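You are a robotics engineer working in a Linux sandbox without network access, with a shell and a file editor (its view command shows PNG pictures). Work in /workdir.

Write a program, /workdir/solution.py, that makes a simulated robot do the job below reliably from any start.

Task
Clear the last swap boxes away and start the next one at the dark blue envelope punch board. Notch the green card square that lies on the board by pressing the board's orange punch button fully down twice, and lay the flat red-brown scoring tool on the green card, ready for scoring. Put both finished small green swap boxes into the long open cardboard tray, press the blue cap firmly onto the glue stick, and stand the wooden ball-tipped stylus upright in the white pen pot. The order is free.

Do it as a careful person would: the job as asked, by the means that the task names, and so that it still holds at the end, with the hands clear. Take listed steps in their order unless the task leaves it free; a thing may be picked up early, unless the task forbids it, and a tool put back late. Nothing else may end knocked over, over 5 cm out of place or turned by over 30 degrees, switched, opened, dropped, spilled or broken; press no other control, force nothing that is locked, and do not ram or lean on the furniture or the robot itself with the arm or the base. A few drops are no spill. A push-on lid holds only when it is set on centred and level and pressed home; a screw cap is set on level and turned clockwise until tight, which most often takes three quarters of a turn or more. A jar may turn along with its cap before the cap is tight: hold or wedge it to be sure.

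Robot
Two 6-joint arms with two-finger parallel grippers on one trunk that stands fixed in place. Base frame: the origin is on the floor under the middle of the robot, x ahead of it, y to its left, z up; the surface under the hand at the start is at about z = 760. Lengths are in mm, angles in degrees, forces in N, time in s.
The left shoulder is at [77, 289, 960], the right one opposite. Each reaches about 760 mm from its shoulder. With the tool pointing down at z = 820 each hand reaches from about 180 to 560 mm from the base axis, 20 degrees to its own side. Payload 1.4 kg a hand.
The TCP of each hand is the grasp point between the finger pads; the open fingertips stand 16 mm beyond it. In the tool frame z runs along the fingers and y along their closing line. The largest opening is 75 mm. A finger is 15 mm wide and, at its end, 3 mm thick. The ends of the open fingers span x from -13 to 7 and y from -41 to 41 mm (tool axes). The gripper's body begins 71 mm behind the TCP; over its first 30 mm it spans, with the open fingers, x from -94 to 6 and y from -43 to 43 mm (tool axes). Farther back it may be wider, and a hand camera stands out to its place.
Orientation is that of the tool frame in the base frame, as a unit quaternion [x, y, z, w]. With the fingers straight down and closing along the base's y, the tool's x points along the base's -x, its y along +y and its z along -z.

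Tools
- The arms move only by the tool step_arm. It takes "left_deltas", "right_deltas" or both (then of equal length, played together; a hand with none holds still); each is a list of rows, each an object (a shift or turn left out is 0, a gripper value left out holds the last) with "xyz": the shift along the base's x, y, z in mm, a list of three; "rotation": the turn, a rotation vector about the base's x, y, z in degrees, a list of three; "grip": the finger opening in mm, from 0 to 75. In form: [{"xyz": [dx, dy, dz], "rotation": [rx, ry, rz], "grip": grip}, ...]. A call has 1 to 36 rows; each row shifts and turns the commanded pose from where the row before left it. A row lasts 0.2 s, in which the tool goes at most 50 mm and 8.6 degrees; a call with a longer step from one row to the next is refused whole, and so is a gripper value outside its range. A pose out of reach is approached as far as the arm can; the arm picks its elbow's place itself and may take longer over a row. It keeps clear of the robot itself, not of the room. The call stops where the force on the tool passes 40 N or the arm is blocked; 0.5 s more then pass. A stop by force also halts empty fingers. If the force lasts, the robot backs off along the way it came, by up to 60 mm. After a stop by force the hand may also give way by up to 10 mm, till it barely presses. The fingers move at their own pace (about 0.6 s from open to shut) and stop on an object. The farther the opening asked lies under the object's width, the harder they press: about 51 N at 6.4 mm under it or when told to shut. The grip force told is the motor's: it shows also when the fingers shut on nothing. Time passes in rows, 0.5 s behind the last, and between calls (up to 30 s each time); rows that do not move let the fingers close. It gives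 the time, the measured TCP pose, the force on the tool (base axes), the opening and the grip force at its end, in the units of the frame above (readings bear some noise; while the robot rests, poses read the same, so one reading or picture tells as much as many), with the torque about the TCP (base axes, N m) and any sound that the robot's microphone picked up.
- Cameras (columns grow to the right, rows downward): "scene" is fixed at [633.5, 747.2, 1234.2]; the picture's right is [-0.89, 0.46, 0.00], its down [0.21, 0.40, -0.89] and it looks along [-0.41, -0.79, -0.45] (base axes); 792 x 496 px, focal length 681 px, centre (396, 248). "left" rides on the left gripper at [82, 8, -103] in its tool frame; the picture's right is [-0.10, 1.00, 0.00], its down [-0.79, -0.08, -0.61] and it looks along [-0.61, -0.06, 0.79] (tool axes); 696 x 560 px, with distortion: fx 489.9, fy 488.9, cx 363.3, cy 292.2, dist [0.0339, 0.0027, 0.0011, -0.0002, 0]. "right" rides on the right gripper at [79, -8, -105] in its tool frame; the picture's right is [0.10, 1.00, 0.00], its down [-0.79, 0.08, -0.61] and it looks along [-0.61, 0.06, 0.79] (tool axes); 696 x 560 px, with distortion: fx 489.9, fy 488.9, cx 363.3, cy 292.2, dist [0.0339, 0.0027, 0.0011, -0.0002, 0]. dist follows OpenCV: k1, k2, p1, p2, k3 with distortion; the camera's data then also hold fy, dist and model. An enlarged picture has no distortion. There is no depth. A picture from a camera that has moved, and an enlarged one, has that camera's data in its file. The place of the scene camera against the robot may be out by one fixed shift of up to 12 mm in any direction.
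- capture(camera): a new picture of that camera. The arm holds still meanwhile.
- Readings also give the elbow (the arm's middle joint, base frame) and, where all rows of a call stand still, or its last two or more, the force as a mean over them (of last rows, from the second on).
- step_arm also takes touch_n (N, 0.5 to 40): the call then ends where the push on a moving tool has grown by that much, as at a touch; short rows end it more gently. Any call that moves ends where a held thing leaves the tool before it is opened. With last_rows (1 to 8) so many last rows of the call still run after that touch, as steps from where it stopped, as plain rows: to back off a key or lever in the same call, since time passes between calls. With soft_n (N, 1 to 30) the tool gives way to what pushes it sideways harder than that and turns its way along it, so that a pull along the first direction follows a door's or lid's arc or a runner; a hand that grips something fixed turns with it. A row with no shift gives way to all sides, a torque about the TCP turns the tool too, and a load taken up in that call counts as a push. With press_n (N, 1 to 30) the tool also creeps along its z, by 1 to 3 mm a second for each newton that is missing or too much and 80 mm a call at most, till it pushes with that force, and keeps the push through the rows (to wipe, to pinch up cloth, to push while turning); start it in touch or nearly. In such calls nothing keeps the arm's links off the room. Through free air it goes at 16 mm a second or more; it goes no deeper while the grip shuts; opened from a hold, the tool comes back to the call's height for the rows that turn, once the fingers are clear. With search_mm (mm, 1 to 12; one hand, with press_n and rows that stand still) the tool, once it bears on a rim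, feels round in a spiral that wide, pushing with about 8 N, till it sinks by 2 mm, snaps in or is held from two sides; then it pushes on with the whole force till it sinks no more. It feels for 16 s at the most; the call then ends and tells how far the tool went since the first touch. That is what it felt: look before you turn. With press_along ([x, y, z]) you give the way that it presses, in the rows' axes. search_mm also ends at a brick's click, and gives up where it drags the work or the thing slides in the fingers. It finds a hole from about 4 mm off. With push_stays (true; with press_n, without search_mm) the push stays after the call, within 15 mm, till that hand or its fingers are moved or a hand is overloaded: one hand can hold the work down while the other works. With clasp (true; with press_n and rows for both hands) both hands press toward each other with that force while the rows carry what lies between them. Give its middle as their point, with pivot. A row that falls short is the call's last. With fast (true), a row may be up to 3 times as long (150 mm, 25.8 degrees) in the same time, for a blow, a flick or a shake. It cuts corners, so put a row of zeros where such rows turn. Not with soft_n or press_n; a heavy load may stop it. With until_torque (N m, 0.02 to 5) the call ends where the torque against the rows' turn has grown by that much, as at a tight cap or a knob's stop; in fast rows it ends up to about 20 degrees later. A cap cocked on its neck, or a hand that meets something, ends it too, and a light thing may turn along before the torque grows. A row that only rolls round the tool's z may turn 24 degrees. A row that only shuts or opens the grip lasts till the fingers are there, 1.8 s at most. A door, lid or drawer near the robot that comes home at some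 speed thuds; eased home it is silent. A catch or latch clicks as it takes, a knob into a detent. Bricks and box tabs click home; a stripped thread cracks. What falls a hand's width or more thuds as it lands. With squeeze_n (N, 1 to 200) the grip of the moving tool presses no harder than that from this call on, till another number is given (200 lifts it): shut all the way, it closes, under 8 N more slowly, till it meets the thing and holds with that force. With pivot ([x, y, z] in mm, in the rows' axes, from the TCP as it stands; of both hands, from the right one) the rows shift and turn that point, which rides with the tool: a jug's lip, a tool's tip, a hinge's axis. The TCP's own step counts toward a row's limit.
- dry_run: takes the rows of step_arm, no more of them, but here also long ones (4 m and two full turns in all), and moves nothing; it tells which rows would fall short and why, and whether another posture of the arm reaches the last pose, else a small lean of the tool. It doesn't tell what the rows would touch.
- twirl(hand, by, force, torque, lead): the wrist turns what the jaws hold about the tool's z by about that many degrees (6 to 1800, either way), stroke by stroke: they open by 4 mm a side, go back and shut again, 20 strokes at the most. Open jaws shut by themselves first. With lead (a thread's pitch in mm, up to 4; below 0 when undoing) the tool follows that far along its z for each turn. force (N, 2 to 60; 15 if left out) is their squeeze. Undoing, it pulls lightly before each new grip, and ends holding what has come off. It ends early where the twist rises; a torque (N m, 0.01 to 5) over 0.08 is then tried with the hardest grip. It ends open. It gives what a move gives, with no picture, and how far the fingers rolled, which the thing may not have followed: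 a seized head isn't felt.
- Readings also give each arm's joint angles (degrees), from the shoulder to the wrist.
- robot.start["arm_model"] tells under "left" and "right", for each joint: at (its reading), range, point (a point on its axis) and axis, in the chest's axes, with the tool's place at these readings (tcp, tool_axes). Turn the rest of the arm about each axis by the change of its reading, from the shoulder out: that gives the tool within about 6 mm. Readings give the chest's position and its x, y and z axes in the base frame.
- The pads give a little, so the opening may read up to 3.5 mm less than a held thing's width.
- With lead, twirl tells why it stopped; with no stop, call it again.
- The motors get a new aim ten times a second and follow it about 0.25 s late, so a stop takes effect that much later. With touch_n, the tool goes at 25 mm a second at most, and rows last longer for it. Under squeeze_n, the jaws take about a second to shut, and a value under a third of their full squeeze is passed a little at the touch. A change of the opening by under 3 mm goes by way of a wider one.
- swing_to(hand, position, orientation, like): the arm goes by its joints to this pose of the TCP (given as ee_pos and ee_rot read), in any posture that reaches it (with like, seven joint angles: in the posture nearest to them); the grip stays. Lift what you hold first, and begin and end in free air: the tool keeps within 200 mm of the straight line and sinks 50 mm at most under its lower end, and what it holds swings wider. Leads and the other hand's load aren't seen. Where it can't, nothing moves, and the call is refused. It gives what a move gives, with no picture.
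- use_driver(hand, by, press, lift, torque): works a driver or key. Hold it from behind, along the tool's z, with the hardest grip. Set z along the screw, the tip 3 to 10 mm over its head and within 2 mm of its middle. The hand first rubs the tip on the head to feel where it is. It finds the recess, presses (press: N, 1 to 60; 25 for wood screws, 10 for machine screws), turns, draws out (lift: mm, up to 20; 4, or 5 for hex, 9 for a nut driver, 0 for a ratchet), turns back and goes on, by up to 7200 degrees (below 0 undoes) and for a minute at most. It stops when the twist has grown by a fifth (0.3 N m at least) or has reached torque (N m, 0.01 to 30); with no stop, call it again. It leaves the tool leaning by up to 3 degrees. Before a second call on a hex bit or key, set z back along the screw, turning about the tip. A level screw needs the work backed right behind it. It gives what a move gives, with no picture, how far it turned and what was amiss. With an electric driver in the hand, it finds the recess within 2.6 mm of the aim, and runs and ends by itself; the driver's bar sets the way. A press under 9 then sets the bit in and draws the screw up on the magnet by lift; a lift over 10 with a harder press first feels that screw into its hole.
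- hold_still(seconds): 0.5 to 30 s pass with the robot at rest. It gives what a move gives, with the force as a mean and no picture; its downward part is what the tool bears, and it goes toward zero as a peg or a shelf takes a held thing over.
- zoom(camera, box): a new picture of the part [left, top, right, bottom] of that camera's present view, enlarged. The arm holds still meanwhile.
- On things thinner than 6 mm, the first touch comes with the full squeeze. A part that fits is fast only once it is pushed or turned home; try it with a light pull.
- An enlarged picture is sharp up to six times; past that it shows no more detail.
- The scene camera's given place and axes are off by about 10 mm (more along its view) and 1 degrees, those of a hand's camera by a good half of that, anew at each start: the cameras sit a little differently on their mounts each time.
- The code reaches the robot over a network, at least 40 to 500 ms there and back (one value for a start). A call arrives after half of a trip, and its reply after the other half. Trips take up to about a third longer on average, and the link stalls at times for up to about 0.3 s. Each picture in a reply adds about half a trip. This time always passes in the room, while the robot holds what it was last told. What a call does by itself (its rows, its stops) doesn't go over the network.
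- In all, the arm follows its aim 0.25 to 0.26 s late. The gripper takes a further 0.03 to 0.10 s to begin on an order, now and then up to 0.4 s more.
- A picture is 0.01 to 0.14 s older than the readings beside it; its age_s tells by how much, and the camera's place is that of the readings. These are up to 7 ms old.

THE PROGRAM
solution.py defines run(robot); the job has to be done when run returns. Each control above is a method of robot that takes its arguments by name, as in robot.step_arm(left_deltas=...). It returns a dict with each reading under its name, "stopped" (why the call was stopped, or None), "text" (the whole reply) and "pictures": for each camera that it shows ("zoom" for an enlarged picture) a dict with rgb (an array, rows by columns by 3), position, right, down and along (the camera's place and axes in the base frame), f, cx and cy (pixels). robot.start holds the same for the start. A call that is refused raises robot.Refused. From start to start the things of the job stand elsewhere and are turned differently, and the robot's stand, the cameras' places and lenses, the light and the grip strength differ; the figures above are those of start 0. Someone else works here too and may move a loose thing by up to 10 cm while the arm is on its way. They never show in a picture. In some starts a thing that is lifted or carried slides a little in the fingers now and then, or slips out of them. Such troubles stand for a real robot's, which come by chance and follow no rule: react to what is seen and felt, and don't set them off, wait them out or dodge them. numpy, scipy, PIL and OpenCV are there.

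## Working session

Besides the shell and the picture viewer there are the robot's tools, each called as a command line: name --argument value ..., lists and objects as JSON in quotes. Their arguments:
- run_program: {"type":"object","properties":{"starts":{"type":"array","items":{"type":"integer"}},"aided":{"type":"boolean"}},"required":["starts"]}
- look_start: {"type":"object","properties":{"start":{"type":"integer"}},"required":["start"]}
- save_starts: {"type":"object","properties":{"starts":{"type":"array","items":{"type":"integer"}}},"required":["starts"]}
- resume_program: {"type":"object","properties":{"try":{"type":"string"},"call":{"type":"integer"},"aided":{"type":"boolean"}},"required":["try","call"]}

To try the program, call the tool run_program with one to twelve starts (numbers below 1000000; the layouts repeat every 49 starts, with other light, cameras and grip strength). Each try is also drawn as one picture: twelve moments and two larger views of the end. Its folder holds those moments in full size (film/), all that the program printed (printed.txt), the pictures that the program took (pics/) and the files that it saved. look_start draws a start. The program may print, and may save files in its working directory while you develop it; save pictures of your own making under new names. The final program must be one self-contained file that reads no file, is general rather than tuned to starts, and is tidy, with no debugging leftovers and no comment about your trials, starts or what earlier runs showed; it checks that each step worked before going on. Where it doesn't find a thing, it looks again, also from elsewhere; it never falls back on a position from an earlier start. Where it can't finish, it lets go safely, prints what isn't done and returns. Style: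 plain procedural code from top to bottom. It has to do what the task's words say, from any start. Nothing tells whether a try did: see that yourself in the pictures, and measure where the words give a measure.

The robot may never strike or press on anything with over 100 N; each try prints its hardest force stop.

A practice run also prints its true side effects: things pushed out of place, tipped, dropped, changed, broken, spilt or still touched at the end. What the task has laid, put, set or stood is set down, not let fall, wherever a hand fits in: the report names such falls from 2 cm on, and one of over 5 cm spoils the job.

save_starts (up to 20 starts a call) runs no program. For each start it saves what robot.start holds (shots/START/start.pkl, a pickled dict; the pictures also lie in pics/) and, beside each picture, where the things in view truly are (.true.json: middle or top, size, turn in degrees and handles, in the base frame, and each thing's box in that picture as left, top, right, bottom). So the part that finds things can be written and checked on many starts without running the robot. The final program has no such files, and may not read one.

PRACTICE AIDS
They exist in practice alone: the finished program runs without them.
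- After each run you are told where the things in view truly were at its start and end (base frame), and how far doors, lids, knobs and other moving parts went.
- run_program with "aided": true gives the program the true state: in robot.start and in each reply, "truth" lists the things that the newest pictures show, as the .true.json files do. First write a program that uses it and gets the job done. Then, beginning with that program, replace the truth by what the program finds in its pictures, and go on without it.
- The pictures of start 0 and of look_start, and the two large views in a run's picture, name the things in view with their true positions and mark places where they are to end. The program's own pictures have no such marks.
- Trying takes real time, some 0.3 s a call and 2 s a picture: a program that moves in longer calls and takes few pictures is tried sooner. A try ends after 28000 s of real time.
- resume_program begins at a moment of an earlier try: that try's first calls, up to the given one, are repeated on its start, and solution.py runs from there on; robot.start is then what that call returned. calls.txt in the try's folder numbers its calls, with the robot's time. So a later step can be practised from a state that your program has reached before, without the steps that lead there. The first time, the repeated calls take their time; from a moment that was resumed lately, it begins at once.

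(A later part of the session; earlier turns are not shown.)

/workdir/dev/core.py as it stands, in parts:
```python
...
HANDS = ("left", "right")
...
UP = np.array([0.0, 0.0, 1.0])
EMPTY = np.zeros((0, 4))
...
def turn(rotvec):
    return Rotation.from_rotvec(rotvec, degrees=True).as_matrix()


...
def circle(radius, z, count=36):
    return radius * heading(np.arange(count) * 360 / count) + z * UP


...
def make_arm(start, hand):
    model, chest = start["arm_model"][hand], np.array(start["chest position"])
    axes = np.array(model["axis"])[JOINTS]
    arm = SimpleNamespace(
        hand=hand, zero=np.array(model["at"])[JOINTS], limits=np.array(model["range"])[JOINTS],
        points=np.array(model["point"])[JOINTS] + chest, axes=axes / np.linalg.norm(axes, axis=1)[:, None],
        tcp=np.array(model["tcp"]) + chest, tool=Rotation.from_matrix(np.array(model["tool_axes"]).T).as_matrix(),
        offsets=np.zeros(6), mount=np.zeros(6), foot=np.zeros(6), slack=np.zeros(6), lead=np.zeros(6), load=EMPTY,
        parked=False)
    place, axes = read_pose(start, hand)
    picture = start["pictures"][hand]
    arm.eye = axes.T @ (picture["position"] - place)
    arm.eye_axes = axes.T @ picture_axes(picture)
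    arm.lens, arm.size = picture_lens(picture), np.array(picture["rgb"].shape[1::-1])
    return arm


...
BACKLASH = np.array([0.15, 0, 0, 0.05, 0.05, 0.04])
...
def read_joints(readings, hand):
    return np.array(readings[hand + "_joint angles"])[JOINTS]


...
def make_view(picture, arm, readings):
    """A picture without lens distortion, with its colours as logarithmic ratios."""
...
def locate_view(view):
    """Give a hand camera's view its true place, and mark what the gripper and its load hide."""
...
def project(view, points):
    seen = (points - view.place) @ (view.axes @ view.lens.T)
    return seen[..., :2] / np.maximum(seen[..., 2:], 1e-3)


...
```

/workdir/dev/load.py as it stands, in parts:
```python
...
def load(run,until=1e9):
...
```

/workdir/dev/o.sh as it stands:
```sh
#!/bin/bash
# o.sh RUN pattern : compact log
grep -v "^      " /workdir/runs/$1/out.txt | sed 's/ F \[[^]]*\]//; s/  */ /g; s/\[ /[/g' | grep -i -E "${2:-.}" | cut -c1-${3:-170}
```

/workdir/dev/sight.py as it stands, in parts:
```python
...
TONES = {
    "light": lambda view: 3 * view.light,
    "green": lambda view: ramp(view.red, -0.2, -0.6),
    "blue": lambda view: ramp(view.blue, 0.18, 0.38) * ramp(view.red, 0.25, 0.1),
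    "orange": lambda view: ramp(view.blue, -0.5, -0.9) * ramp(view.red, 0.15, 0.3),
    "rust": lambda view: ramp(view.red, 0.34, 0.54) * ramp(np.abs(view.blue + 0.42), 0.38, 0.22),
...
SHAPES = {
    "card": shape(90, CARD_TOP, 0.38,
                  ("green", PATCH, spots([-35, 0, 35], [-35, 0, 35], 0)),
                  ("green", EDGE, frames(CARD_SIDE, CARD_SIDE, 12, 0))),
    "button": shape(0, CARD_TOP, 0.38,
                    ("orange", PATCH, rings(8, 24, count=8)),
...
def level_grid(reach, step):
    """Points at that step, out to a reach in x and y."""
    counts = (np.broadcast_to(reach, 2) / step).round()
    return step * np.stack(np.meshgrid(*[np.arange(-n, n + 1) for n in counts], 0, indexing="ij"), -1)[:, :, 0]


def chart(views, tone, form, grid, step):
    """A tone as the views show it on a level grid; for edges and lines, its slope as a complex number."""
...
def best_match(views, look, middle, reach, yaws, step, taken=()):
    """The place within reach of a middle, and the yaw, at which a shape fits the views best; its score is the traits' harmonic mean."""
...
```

View /workdir/runs/033_start31/film.png

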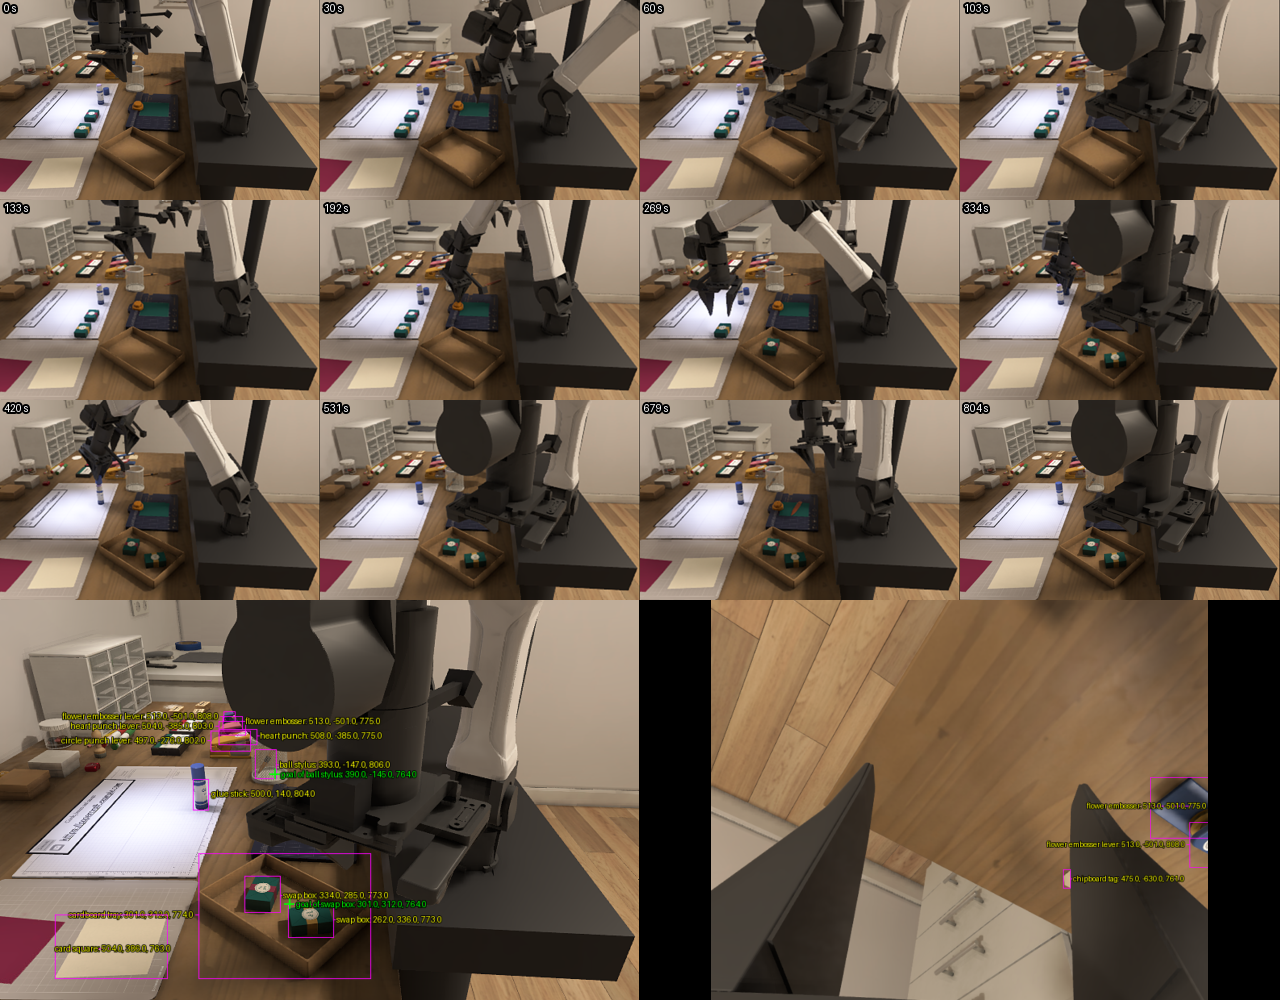

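```bash
cd /workdir; for s in 31 2 1 38; do echo == $s; dev/o.sh 033_start$s "shut stylus|down|at stylus|sighted pot" | tail -7; done; cat dev/show.py; grep -n "86[0-9]\.\|85[0-9]\." runs/033_start2/calls.txt | head; head -3 runs/033_start2/calls.txt; ls runs/033_start2/pics | tail -3
```

```text
== 31
304 l down 2.8711715788098218 [262.3 339.7 784.2] o 35.2 
362 r down 0.8557597257101861 [493.7 -68.8 791.5] o 24.6 
485 r at stylus 8.109287563637281 [360.1 -306.3 775.8] o 22.6 
488 r shut stylus [-32. -0. 16.7 180. 0. 0. 0. 23. -0. ] [360.1 -306.6 776.9] o 6.6 
494 r sighted pot [390.5 -143. 760. ] [0.5 0.5 0. ] 0 0.25 [326.1 -177.1 1049.8] o 6.6 
505 r down -0.2500105942292521 [395.5 -133.6 865.4] o 6.6 
563 r down 0.32836929074289856 [284.4 68.3 788.5] o 14.8 
== 2
440 r shut stylus [30. -0. 16.7 180. 0. 0. 0. 23. -3. ] [371.7 -417.1 777.7] o 7.0 
456 r down 1.1320354205304284 [301. 66. 787.2] o 7.0 
739 r down -0.6125312938096386 [330.3 -0.7 787.6] o 16.4 
839 l at stylus 10.07801125073604 [334.6 104. 787.7] o 23.5 
842 l shut stylus [29.5 0. 18.6 0. -18. 0. 0. 23. -3. ] [336.3 103.8 787.6] o 7.7 
849 l sighted pot [438.5 -200.5 760. ] [-1.5 -2. 0. ] 0 0.31 [353.2 -85.4 1010.3] o 7.7 
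862 l down -0.6043578150763551 [442.5 -207.6 856.5] o 7.7 
== 1
219 l down 1.8099928012418331 [366.4 361.1 784.2] o 35.1 
257 l down 0.7211597205066482 [302.9 293.4 784.5] o 52.7 
387 r at stylus 9.649947959778615 [371.7 -329.1 778.2] o 23.3 
391 r shut stylus [27.2 0. 17.5 0. -6. 0. 0. 23. -3. ] [373.3 -330.1 778.6] o 6.0 
396 r sighted pot [441.5 -146. 760. ] [1. 0. 0.] 0 0.32 [376.1 -176.5 1048.1] o 5.9 
405 r down -1.7802610690970369 [449. -143.4 861.4] o 5.9 
447 r down -0.5372088468105858 [327.6 42.9 787.9] o 16.6 
== 38
350 r shut stylus [3.1 -0. 17.5 180. 6. 0. 0. 23. -0.9] [276.9 -265.7 776.9] o 8.2 
365 r down -0.46652824785076064 [267.8 137.1 784.4] o 8.2 
410 l at stylus 8.417243839552384 [300.1 117.9 786. ] o 24.0 
413 l shut stylus [-35.5 0. 18.6 180. -18. 0. 0. 23. -0. ] [301.1 118.2 786.1] o 7.3 
418 l sighted pot [376. -157. 760.] [-1. 0.5 0. ] 0 0.29 [319.2 -67.1 1032.8] o 7.3 
427 l down -0.1543609532230903 [382.3 -167.1 854. ] o 7.3 
465 l down 0.10480379705893483 [273.8 56.2 788.4] o 16.5 
import sys,pickle,glob,numpy as np
np.set_printoptions(precision=1,suppress=True,linewidth=200)
run=sys.argv[1]; h=sys.argv[2]; a,b=float(sys.argv[3]),float(sys.argv[4])
L=pickle.load(open(glob.glob(f'/workdir/runs/{run}*/log.pkl')[0],'rb'))
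t=0
for i,(n,k,r) in enumerate(L):
    t=r.get('time',t)
    if not a<=t<=b: continue
    if 'time' not in r: print(i,n,k); continue
    rows=k.get(h+'_deltas',[])
    print(i,'%.0f'%t,len(rows),np.sum([x.get('xyz',[0,0,0]) for x in rows],0),np.array(r[h+'_ee_pos']),np.array(r[h+'_joint angles']),np.array(r[h+'_wrist_force']),r[h+'_opening'],(r['stopped'] or '')[:80],*[l[:250] for l in r['text'].split('\n') if not l.startswith(('left_','right_','left j','right j','chest','time','stop'))])
323:323 852.7 s step_arm
324:324 853.0 s capture
325:325 855.5 s step_arm
326:326 856.9 s step_arm
327:327 858.2 s step_arm
328:328 859.4 s step_arm
329:329 860.6 s step_arm
330:330 861.8 s step_arm
331:331 863.3 s step_arm
332:332 865.3 s step_arm
1 4.0 s step_arm
2 7.1 s step_arm
3 7.3 s capture
430_left.png
433_right.json
433_right.png
```

```bash
cd /workdir; ulimit -v 3000000; timeout 100 python dev/show.py 033_start31 right 496 511 | cut -c1-220; timeout 100 python dev/show.py 033_start2 left 852 866 | cut -c1-220
```

```text
226 498 15 [ 57.7  33.7 -51.6] [ 385.8 -129.7 1006.3] [  8.5 -14.2   0.  150.4 -36.1  39.5 -16.3] [2.2 1.1 1. ] 6.6 
227 capture {'camera': 'right'}
228 501 8 [  -0.2   -1.5 -107.8] [ 384.9 -130.9  902.4] [  8.5  13.8   0.  160.6 -73.9  39.9 -16.5] [-0.4  0.3  3.1] 6.6 
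229 503 2 [ 0.7 -0.2 -4. ] [ 384.4 -131.6  895.8] [  8.3  15.6   0.  160.6 -75.2  39.9 -16.5] [-1.5 -1.2  2.7] 6.6 
230 504 2 [ 1.2  0.3 -4. ] [ 384.2 -131.3  890.7] [  8.4  17.2   0.  160.7 -76.5  39.8 -16.5] [-1.1 -1.1  3.4] 6.6 
231 505 2 [ 0.9  0.6 -2.2] [ 384.7 -131.1  888.2] [  8.4  18.1   0.  160.5 -77.2  39.8 -16.5] [-1.3 -0.3  3. ] 6.6 
232 507 2 [0 0 0] [ 384.8 -131.1  888.3] [  8.4  18.1   0.  160.5 -77.2  39.8 -16.5] [-1.  -0.3  1.6] 18.8 
233 509 6 [ 1.1  0.3 55.2] [ 385.9 -131.1  940.4] [  8.4   0.4   0.  157.8 -57.1  39.9 -16.6] [ 0.6  1.  -3.8] 18.8 
323 853 9 [  92.4 -125.5  -47.6] [ 454.3 -196.2  963.5] [49.6 44.2  0.  64.3 14.  82.1 -2.5] [-0.1  0.8  2. ] 7.7 
324 capture {'camera': 'left'}
325 856 8 [  -2.8   -1.  -101.1] [ 453.9 -197.8  863.5] [50.  50.6  0.  76.2 -4.4 83.  -2.5] [ 0.3 -0.2  2.3] 7.7 
326 857 3 [-3.  -2.4 -4. ] [ 451.8 -198.4  857. ] [50.3 51.1  0.  76.7 -5.2 83.3 -2.5] [-1.2  1.5  2.1] 7.7 
327 858 2 [ 0.1 -0.7 -4. ] [ 451.9 -198.9  850.5] [50.3 51.9  0.  76.6 -5.7 83.3 -2.5] [-1.1  0.4  1.4] 7.7 
328 859 2 [ 0.  -0.4 -3.7] [ 452.3 -199.6  849.1] [50.3 52.2  0.  76.6 -6.2 83.3 -2.5] [-0.7  2.   1.8] 7.7 
329 861 2 [-0.3  0.1 -2.3] [ 452.4 -199.9  848.5] [50.3 52.3  0.  76.8 -6.6 83.3 -2.5] [-1.1  0.4  1.6] 7.7 
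330 862 2 [-0.3  0.2 -1.7] [ 452.1 -200.   846.2] [50.3 52.6  0.  76.8 -6.9 83.3 -2.5] [0.1 0.8 0.8] 7.7 
331 863 2 [0 0 0] [ 452.1 -200.   846. ] [50.3 52.6  0.  76.8 -6.8 83.3 -2.5] [-2.4  2.7  2.5] 19.8 
332 865 6 [ 4.3 -1.3 68.7] [ 454.1 -200.3  892.6] [50.2 48.7  0.  72.3  1.8 83.2 -2.5] [ 0.2  0.4 -2.2] 19.8 
```

```bash
cd /workdir; cp solution.py dev/wrapper.py; cat > solution.py <<'E'
import sys; sys.path.insert(0,'/workdir/dev')
import numpy as np
np.set_printoptions(precision=1,suppress=True,linewidth=200)
def tell(robot,tag,cam='scene'):
    r=robot.capture(camera=cam)
    print(tag,[{k:v for k,v in t.items() if k not in('name','box')} for t in r['truth'] if t['name']=='ball stylus'],[t['centre'] for t in r['truth'] if t['name']=='pen pot' and 'centre' in t])
def run(robot):
    tell(robot,'held','right')
    robot.step_arm(right_deltas=[{'grip':18.8}])
    tell(robot,'open','right')
    robot.hold_still(seconds=2)
    tell(robot,'later','right')
    robot.step_arm(right_deltas=[{'xyz':[0,0,9.2]}]*6)
    tell(robot,'lifted','right')
E
```

```text
(no output)
```

resume_program --try "033_start31" --call 231 --aided true

```text
start 31: the program ran to its end; ended at 508 s after 7 calls; force stops 1, the hardest at 44 N; side effects: glue stick tipped; glue stick cap tipped; glue stick was pushed out of place; picture: runs/034_start31/film.png
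truly, at the start (base frame, mm): orange punch button middle [349.0, 50.0, 787.0], slid to -0.0 (shut 0.0, open 8.0); swap box middle [499.0, 215.0, 773.0], turned -90.0 degrees; cardboard tray top [301.0, 312.0, 764.0], turned -36.0 degrees; swap box middle [499.0, 125.0, 773.0], turned -90.0 degrees; glue stick middle [499.0, 15.0, 804.0], turned -90.0 degrees; scoring tool middle [221.0, -225.0, 763.0], turned 45.0 degrees; card square middle [285.0, 50.0, 768.0]; ball stylus middle [333.0, -321.0, 764.0], turned -155.0 degrees; pen pot top [390.0, -145.0, 764.0], turned -90.0 degrees; pen pot middle [390.0, -145.0, 809.0], turned -90.0 degrees; envelope punch board middle [291.0, 49.0, 771.0], turned -90.0 degrees; cardboard tray middle [301.0, 312.0, 774.0], turned -36.0 degrees; glue stick cap middle [500.0, -70.0, 778.0], turned -90.0 degrees; circle punch lever middle [497.0, -276.0, 802.0], turned to -0.0 degrees (shut 0.0, open 7.0); circle punch middle [503.0, -275.0, 775.0], turned -86.0 degrees; card square middle [504.0, 386.0, 763.0]
truly, at the end (base frame, mm): orange punch button middle [349.0, 50.0, 787.0], slid to -0.0 (shut 0.0, open 8.0); swap box middle [265.0, 341.0, 773.0], turned 14.0 degrees; cardboard tray top [301.0, 312.0, 764.0], turned -36.0 degrees; swap box middle [499.0, 119.0, 773.0], turned -90.0 degrees; glue stick middle [541.0, 4.0, 776.0], turned -108.0 degrees; card square middle [292.0, 42.0, 768.0]; ball stylus middle [392.0, -146.0, 806.0], turned 49.0 degrees; pen pot top [390.0, -145.0, 764.0], turned -90.0 degrees; pen pot middle [390.0, -145.0, 809.0], turned -90.0 degrees; circle punch lever middle [497.0, -276.0, 802.0], turned to -0.0 degrees (shut 0.0, open 7.0); circle punch middle [503.0, -275.0, 775.0], turned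 -86.0 degrees; envelope punch board middle [291.0, 49.0, 771.0], turned -90.0 degrees; glue stick cap middle [392.0, 89.0, 773.0], turned -159.0 degrees; grid paper pad middle [599.0, 35.0, 762.0], turned -86.0 degrees; cardboard tray middle [301.0, 312.0, 774.0], turned -36.0 degrees; green ink pad lid middle [668.0, -310.0, 777.0], turned to -0.0 degrees (shut 0.0, open 180.0)
truly, parts that move: orange punch button slides from 0 (shut) to 8 (open) mm: -0 at the start, -0 to 8 on the way, -0 at the end; circle punch lever turns from 0 (shut) to 7 (open) degrees: -0 at the start, -0 to -0 on the way, -0 at the end; heart punch lever turns from 0 (shut) to 7 (open) degrees: -0 at the start, -0 to -0 on the way, -0 at the end; green ink pad lid turns from 0 (shut) to 180 (open) degrees: -0 at the start, -0 to -0 on the way, -0 at the end
held [{'centre': [399.0, -130.0, 833.0], 'size': [108.0, 9.0, 9.0], 'yaw': -126.0, 'tilt': 79, 'foot_top_z': [778.0, 887.0]}] [[390.0, -145.0, 809.0]]
open [{'centre': [385.0, -137.0, 807.0], 'size': [108.0, 9.0, 9.0], 'yaw': 35.0, 'tilt': 125, 'foot_top_z': [761.0, 854.0]}] [[390.0, -145.0, 809.0]]
later [{'centre': [392.0, -146.0, 806.0], 'size': [108.0, 9.0, 9.0], 'yaw': 49.0, 'tilt': 122, 'foot_top_z': [760.0, 852.0]}] [[390.0, -145.0, 809.0]]
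lifted [{'centre': [392.0, -146.0, 806.0], 'size': [108.0, 9.0, 9.0], 'yaw': 49.0, 'tilt': 122, 'foot_top_z': [760.0, 852.0]}] [[390.0, -145.0, 809.0]]
```

```bash
cd /workdir; cat > solution.py <<'E'
import sys; sys.path.insert(0,'/workdir/dev')
import numpy as np
np.set_printoptions(precision=1,suppress=True,linewidth=200)
def tell(robot,tag,cam='right'):
    r=robot.capture(camera=cam)
    print(tag,[(t['centre'],t['yaw'],t['tilt'],t['foot_top_z']) for t in r['truth'] if t['name']=='ball stylus'],[t['centre'] for t in r['truth'] if t['name']=='pen pot' and 'centre' in t])
def run(robot):
    r=robot.step_arm(right_deltas=[{'xyz':[2,2.7,0]}]*2+[{}]); print(r['right_ee_pos'],r['right_wrist_force'])
    tell(robot,'fwd')
    r=robot.step_arm(right_deltas=[{'xyz':[0,0,-3]}]*2+[{}]); print(r['right_ee_pos'],r['right_wrist_force'])
    tell(robot,'down')
    r=robot.step_arm(right_deltas=[{'grip':7.5}]); print(r['right_opening'])
    tell(robot,'loose')
    r=robot.step_arm(right_deltas=[{'grip':11}]); print(r['right_opening'])
    tell(robot,'looser')
    robot.step_arm(right_deltas=[{'grip':18.8}])
    tell(robot,'open')
    robot.step_arm(right_deltas=[{'xyz':[0,0,9.2]}]*6)
    robot.hold_still(seconds=10)
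    tell(robot,'lifted')
E
```

```text
(no output)
```

resume_program --try "033_start31" --call 231 --aided true

```text
start 31: the program ran to its end; ended at 523 s after 13 calls; force stops 0; side effects: glue stick tipped; glue stick cap tipped; glue stick was pushed out of place; picture: runs/035_start31/film.png
truly, at the start (base frame, mm): orange punch button middle [349.0, 50.0, 787.0], slid to -0.0 (shut 0.0, open 8.0); swap box middle [499.0, 215.0, 773.0], turned -90.0 degrees; cardboard tray top [301.0, 312.0, 764.0], turned -36.0 degrees; swap box middle [499.0, 125.0, 773.0], turned -90.0 degrees; glue stick middle [499.0, 15.0, 804.0], turned -90.0 degrees; scoring tool middle [221.0, -225.0, 763.0], turned 45.0 degrees; card square middle [285.0, 50.0, 768.0]; ball stylus middle [333.0, -321.0, 764.0], turned -155.0 degrees; pen pot top [390.0, -145.0, 764.0], turned -90.0 degrees; pen pot middle [390.0, -145.0, 809.0], turned -90.0 degrees; envelope punch board middle [291.0, 49.0, 771.0], turned -90.0 degrees; cardboard tray middle [301.0, 312.0, 774.0], turned -36.0 degrees; glue stick cap middle [500.0, -70.0, 778.0], turned -90.0 degrees; circle punch lever middle [497.0, -276.0, 802.0], turned to -0.0 degrees (shut 0.0, open 7.0); circle punch middle [503.0, -275.0, 775.0], turned -86.0 degrees; card square middle [504.0, 386.0, 763.0]
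truly, at the end (base frame, mm): swap box middle [265.0, 341.0, 773.0], turned 14.0 degrees; cardboard tray top [301.0, 312.0, 764.0], turned -36.0 degrees; swap box middle [499.0, 119.0, 773.0], turned -90.0 degrees; glue stick middle [541.0, 4.0, 776.0], turned -108.0 degrees; ball stylus middle [408.0, -121.0, 818.0], turned -96.0 degrees; pen pot top [392.0, -144.0, 764.0], turned -92.0 degrees; pen pot middle [392.0, -144.0, 809.0], turned -92.0 degrees; circle punch lever middle [497.0, -276.0, 802.0], turned to -0.0 degrees (shut 0.0, open 7.0); circle punch middle [503.0, -275.0, 775.0], turned -86.0 degrees; envelope punch board middle [291.0, 49.0, 771.0], turned -90.0 degrees; heart punch lever middle [504.0, -385.0, 803.0], turned to -0.0 degrees (shut 0.0, open 7.0); grid paper pad middle [599.0, 35.0, 762.0], turned -86.0 degrees; cardboard tray middle [301.0, 312.0, 774.0], turned -36.0 degrees; green ink pad lid middle [668.0, -310.0, 777.0], turned to -0.0 degrees (shut 0.0, open 180.0); ink pad middle [668.0, -310.0, 767.0], turned -90.0 degrees; web address sign middle [710.0, 50.0, 764.0]
truly, parts that move: orange punch button slides from 0 (shut) to 8 (open) mm: -0 at the start, -0 to -0 on the way, -0 at the end; circle punch lever turns from 0 (shut) to 7 (open) degrees: -0 at the start, -0 to -0 on the way, -0 at the end; green ink pad lid turns from 0 (shut) to 180 (open) degrees: -0 at the start, -0 to -0 on the way, -0 at the end; heart punch lever turns from 0 (shut) to 7 (open) degrees: -0 at the start, -0 to -0 on the way, -0 at the end
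[389.0, -126.6, 889.0] [-1.4, -1.5, 2.1]
fwd [([403.0, -127.0, 832.0], -124.0, 79, [778.0, 886.0])] [[390.0, -145.0, 809.0]]
[390.0, -126.4, 883.7] [-1.2, -1.4, 2.9]
down [([404.0, -127.0, 827.0], -124.0, 79, [773.0, 881.0])] [[390.0, -145.0, 809.0]]
7.5
loose [([408.0, -122.0, 818.0], -118.0, 84, [763.0, 872.0])] [[391.0, -145.0, 809.0]]
10.5
looser [([407.0, -121.0, 818.0], -109.0, 84, [763.0, 873.0])] [[391.0, -145.0, 809.0]]
open [([408.0, -121.0, 818.0], -96.0, 85, [763.0, 873.0])] [[392.0, -144.0, 809.0]]
lifted [([408.0, -121.0, 818.0], -96.0, 85, [763.0, 873.0])] [[392.0, -144.0, 809.0]]
```

```bash
cd /workdir; cp dev/wrapper.py solution.py
ulimit -v 3000000; cat > dev/pics.py <<'E'
"""pics.py RUN t0 t1 out [scale]: montage of the pictures taken between two robot times"""
import sys,pickle,numpy as np,cv2
L=pickle.load(open(f'/workdir/runs/{sys.argv[1]}/log.pkl','rb')); a,b=map(float,sys.argv[2:4]); t=0; ims=[]; sc=float(sys.argv[5]) if len(sys.argv)>5 else 0.8
for i,(n,k,r) in enumerate(L):
    t=r.get('time',t)
    if a<=t<=b and i:
        for c,p in r['pictures'].items():
            im=cv2.resize(np.ascontiguousarray(p['rgb']),(int(696*sc),int(560*sc)),interpolation=cv2.INTER_AREA); cv2.putText(im,'%d t%.0f %s'%(i,t,c),(5,20),0,0.6,(255,255,0),2); ims.append(im)
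cols=min(len(ims),3 if sc>0.6 else 4); ims+=[0*ims[0]]*(-len(ims)%cols)
cv2.imwrite('/workdir/view/'+sys.argv[4],np.vstack([np.hstack(ims[i:i+cols]) for i in range(0,len(ims),cols)])[...,::-1]); print(len(ims))
E
timeout 100 python dev/pics.py 033_start31 341 349 a.png 1.0; timeout 100 python dev/show.py 033_start31 left 243 257 | cut -c1-200;  dev/o.sh 033_start31 "." | sed -n 1,14p
```

```text
2
99 244 14 [-234.2  191.7  163.2] [ 262.8  315.4 1008.7] [ -4.6  -4.4   0.  102.5  82.8  89.7   0.1] [-1.6 -2.2 -2.3] 52.8 
100 capture {'camera': 'left'}
101 250 9 [  67.8  -31.  -173.3] [328.6 285.4 837.2] [  3.1  11.5   0.  125.4  36.2  89.4  -1.9] [2.2 1.  0.1] 52.8 
102 capture {'camera': 'left'}
103 253 5 [ -1.6  -0.3 -45.7] [328.7 284.7 791.4] [  3.4  18.1   0.  129.7  25.1  89.9  -1.2] [ 1.6  1.1 -0.2] 52.8 
104 254 2 [ 1.6 -0.4 -4. ] [328.2 284.8 790.3] [  3.4  18.4   0.  129.7  25.1  89.9  -1.3] [-3.8  1.7  5.5] 52.8 
105 256 2 [0 0 0] [328.2 285.3 790.7] [  3.2  18.3   0.  129.6  25.2  89.9  -1.3] [ 0.2 -0.5  0.2] 64.7 
83 r calibrated [9, 9] [(array([-0. , 0.3, -0.7, -0.1, -0.4, -1.5]), array([1.8, 0. , 4.2, -0.2, -0.3, -0.3]), array([0.2, 2.3, -0.9, 0.3, -0.7, 0.2])), (array([-0. , 0.1
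140 l survey 
172 l sighted button [349. 50.5 768.7] [0.5 2. 0. ] 0 0.61 [324.8 66.2 871.8] o 0.0 
183 l on button [344.2 55.3 808.8] o 0.0 
185 l press 28 [344.5 56.2 806.4] o 0.0 
187 l press 41 [342.7 57.1 800.1] o 0.0 
190 l press 28 [344.4 56.1 805.1] o 0.0 
191 l press 45 [346.6 53.8 807. ] o 0.3 stopped in row 4 (left hand): the force on the tool passed its limit a heard: click
197 l sighted button [350. 50. 768.7] [1. -0.5 0. ] 0 0.60 [324. 71.7 866.3] o 0.0 
206 l on button [346.1 53.5 808.6] o 0.0 
209 l press 28 [345.7 53.7 799.3] o 0.0 heard: click
221 l sighted first box [501. 128.5 764. ] [1.5 0.5 0. ] 0 0.68 [485.2 129.7 843. ] o 70.1 
235 l at first box 0.0871778788850861 [498.2 128.1 784.8] o 70.1 
238 l shut first box [0. 3.2 20.7 270. 8. 0. 0. 70. -0. ] [496.1 129.2 781.1] o 53.2 
```

View /workdir/view/a.png

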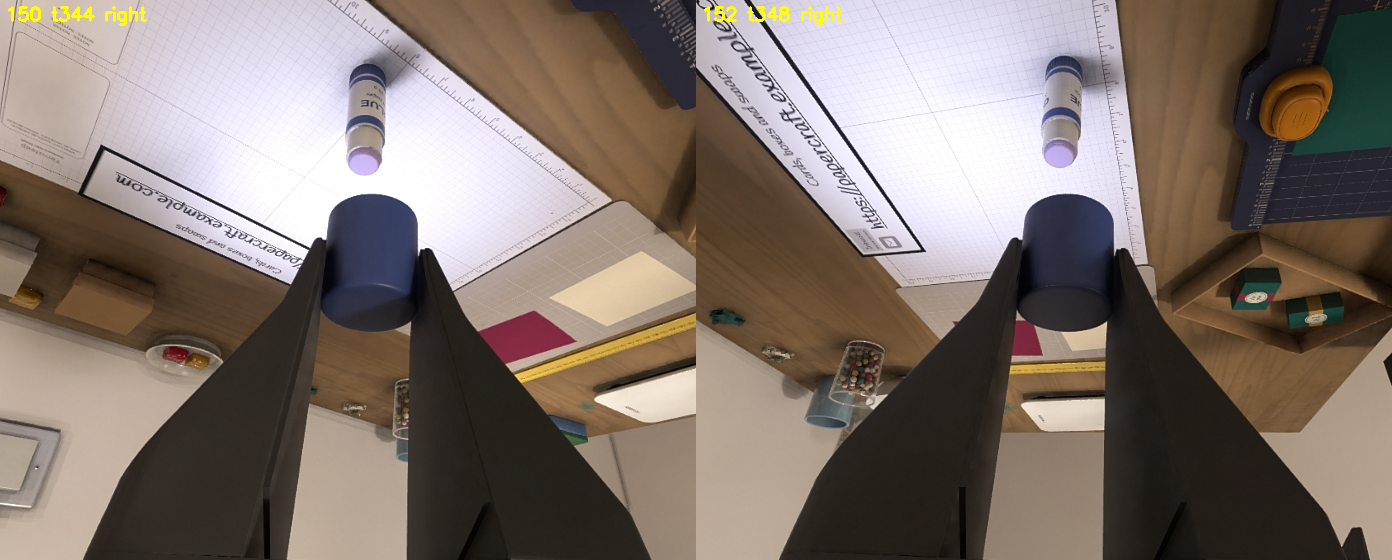

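```bash
cd /workdir; ulimit -v 3000000; cat > dev/vw.py <<'E'
import sys; sys.path.insert(0,'/workdir/dev')
from steps import *
import pickle
np.set_printoptions(precision=2,suppress=True,linewidth=200)
def views(run,want):
    """calibrated views of a run for which want(call,time,readings) holds"""
    run='/workdir/runs/'+run; L=pickle.load(open(run+'/log.pkl','rb')); st=L[0][2]; A=pickle.load(open(run+'/arms.pkl','rb'))[0]; V=[]; last=st
    for a in A.values(): a.slack=np.zeros(6); a.load=EMPTY
    for i,(n,k,r) in enumerate(L):
        if 'time' in r:
            for h in HANDS: A[h].slack=np.clip(A[h].slack+read_joints(r,h)-read_joints(last,h),-BACKLASH,BACKLASH)
            last=r
        if i and r['pictures'] and k['camera'] in HANDS and want(i,last['time'],last):
            v=make_view(list(r['pictures'].values())[0],A[k['camera']],last); v.call=i; v.time=last['time']; v.zoom=n=='zoom'; V.append(v)
    return V
def traits(views,look,thing,step=1.0):
    out=[]; rim=int(look.radius/step)+3; grid=thing.place+level_grid(rim*step,step)
    for tone,form,probes in look.traits:
        sh=(probes[:,:3]@turn(thing.yaw*UP).T/step).round().astype(int); C={z:chart(views,tone,form,grid+z*UP,step) for z in set(probes[:,2])}
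        out.append(np.mean([(C[p[2]][rim+s[0],rim+s[1]]*np.exp(-1j*form*np.radians(p[3]+thing.yaw))).real for p,s in zip(probes,sh)]))
    return np.array(out)
E
cat > /tmp/v3.py <<'E'
import sys; sys.path.insert(0,'/workdir/dev')
from vw import *
V=views('033_start31',lambda i,t,r:i in (150,152) or 400<t<406); ims=[]
for v in V:
    v.load=np.array([[1,0,13,19.]]); locate_view(v)
    for z in (763,764):
        b=best_match([v],SHAPES['stick'],np.array([499.5,16.5,z]),8,[0.],0.5); print(v.call,b,traits([v],SHAPES['stick'],b))
    b=best_match([v],SHAPES['stick'],np.array([499.5,16.5,763]),130,[0.],2.); print(v.call,b,traits([v],SHAPES['stick'],b))
    im=v.rgb.copy(); im[v.free==0]=im[v.free==0]//2+[60,0,0]
    for z in (0,52): cv2.polylines(im,[project(v,circle(12,z)+[499.5,16.5,764]).astype(np.int32)],True,(0,255,0),1)
    ims.append(np.vstack([im[:340,150:550],np.repeat((TONES['blue'](v)*255).astype(np.uint8)[:340,150:550,None],3,2)]))
cv2.imwrite('/workdir/view/a.png',np.hstack(ims)[...,::-1])
E
timeout 100 python /tmp/v3.py
```

```text
150 namespace(place=array([501. ,  15.5, 763. ]), yaw=0.0, score=np.float32(0.4891194)) [0.45 0.34 0.96]
150 namespace(place=array([500.5,  15.5, 764. ]), yaw=0.0, score=np.float32(0.48795936)) [0.45 0.32 1.  ]
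150 namespace(place=array([557.5,  58.5, 763. ]), yaw=0.0, score=np.float32(0.4352457)) [0.38 0.2  0.97]
152 namespace(place=array([502. ,  16.5, 763. ]), yaw=0.0, score=np.float32(0.49527493)) [0.47 0.35 0.88]
152 namespace(place=array([501.5,  16. , 764. ]), yaw=0.0, score=np.float32(0.4900572)) [0.47 0.34 0.86]
152 namespace(place=array([517.5,  90.5, 763. ]), yaw=0.0, score=np.float32(0.45023745)) [0.45 0.25 1.  ]
180 namespace(place=array([500. ,  16.5, 763. ]), yaw=0.0, score=np.float32(0.49531293)) [0.48 0.35 0.88]
180 namespace(place=array([499.5,  17.5, 764. ]), yaw=0.0, score=np.float32(0.49365997)) [0.48 0.35 0.89]
180 namespace(place=array([499.5,  16.5, 763. ]), yaw=0.0, score=np.float32(0.46147838)) [0.47 0.35 0.89]
```

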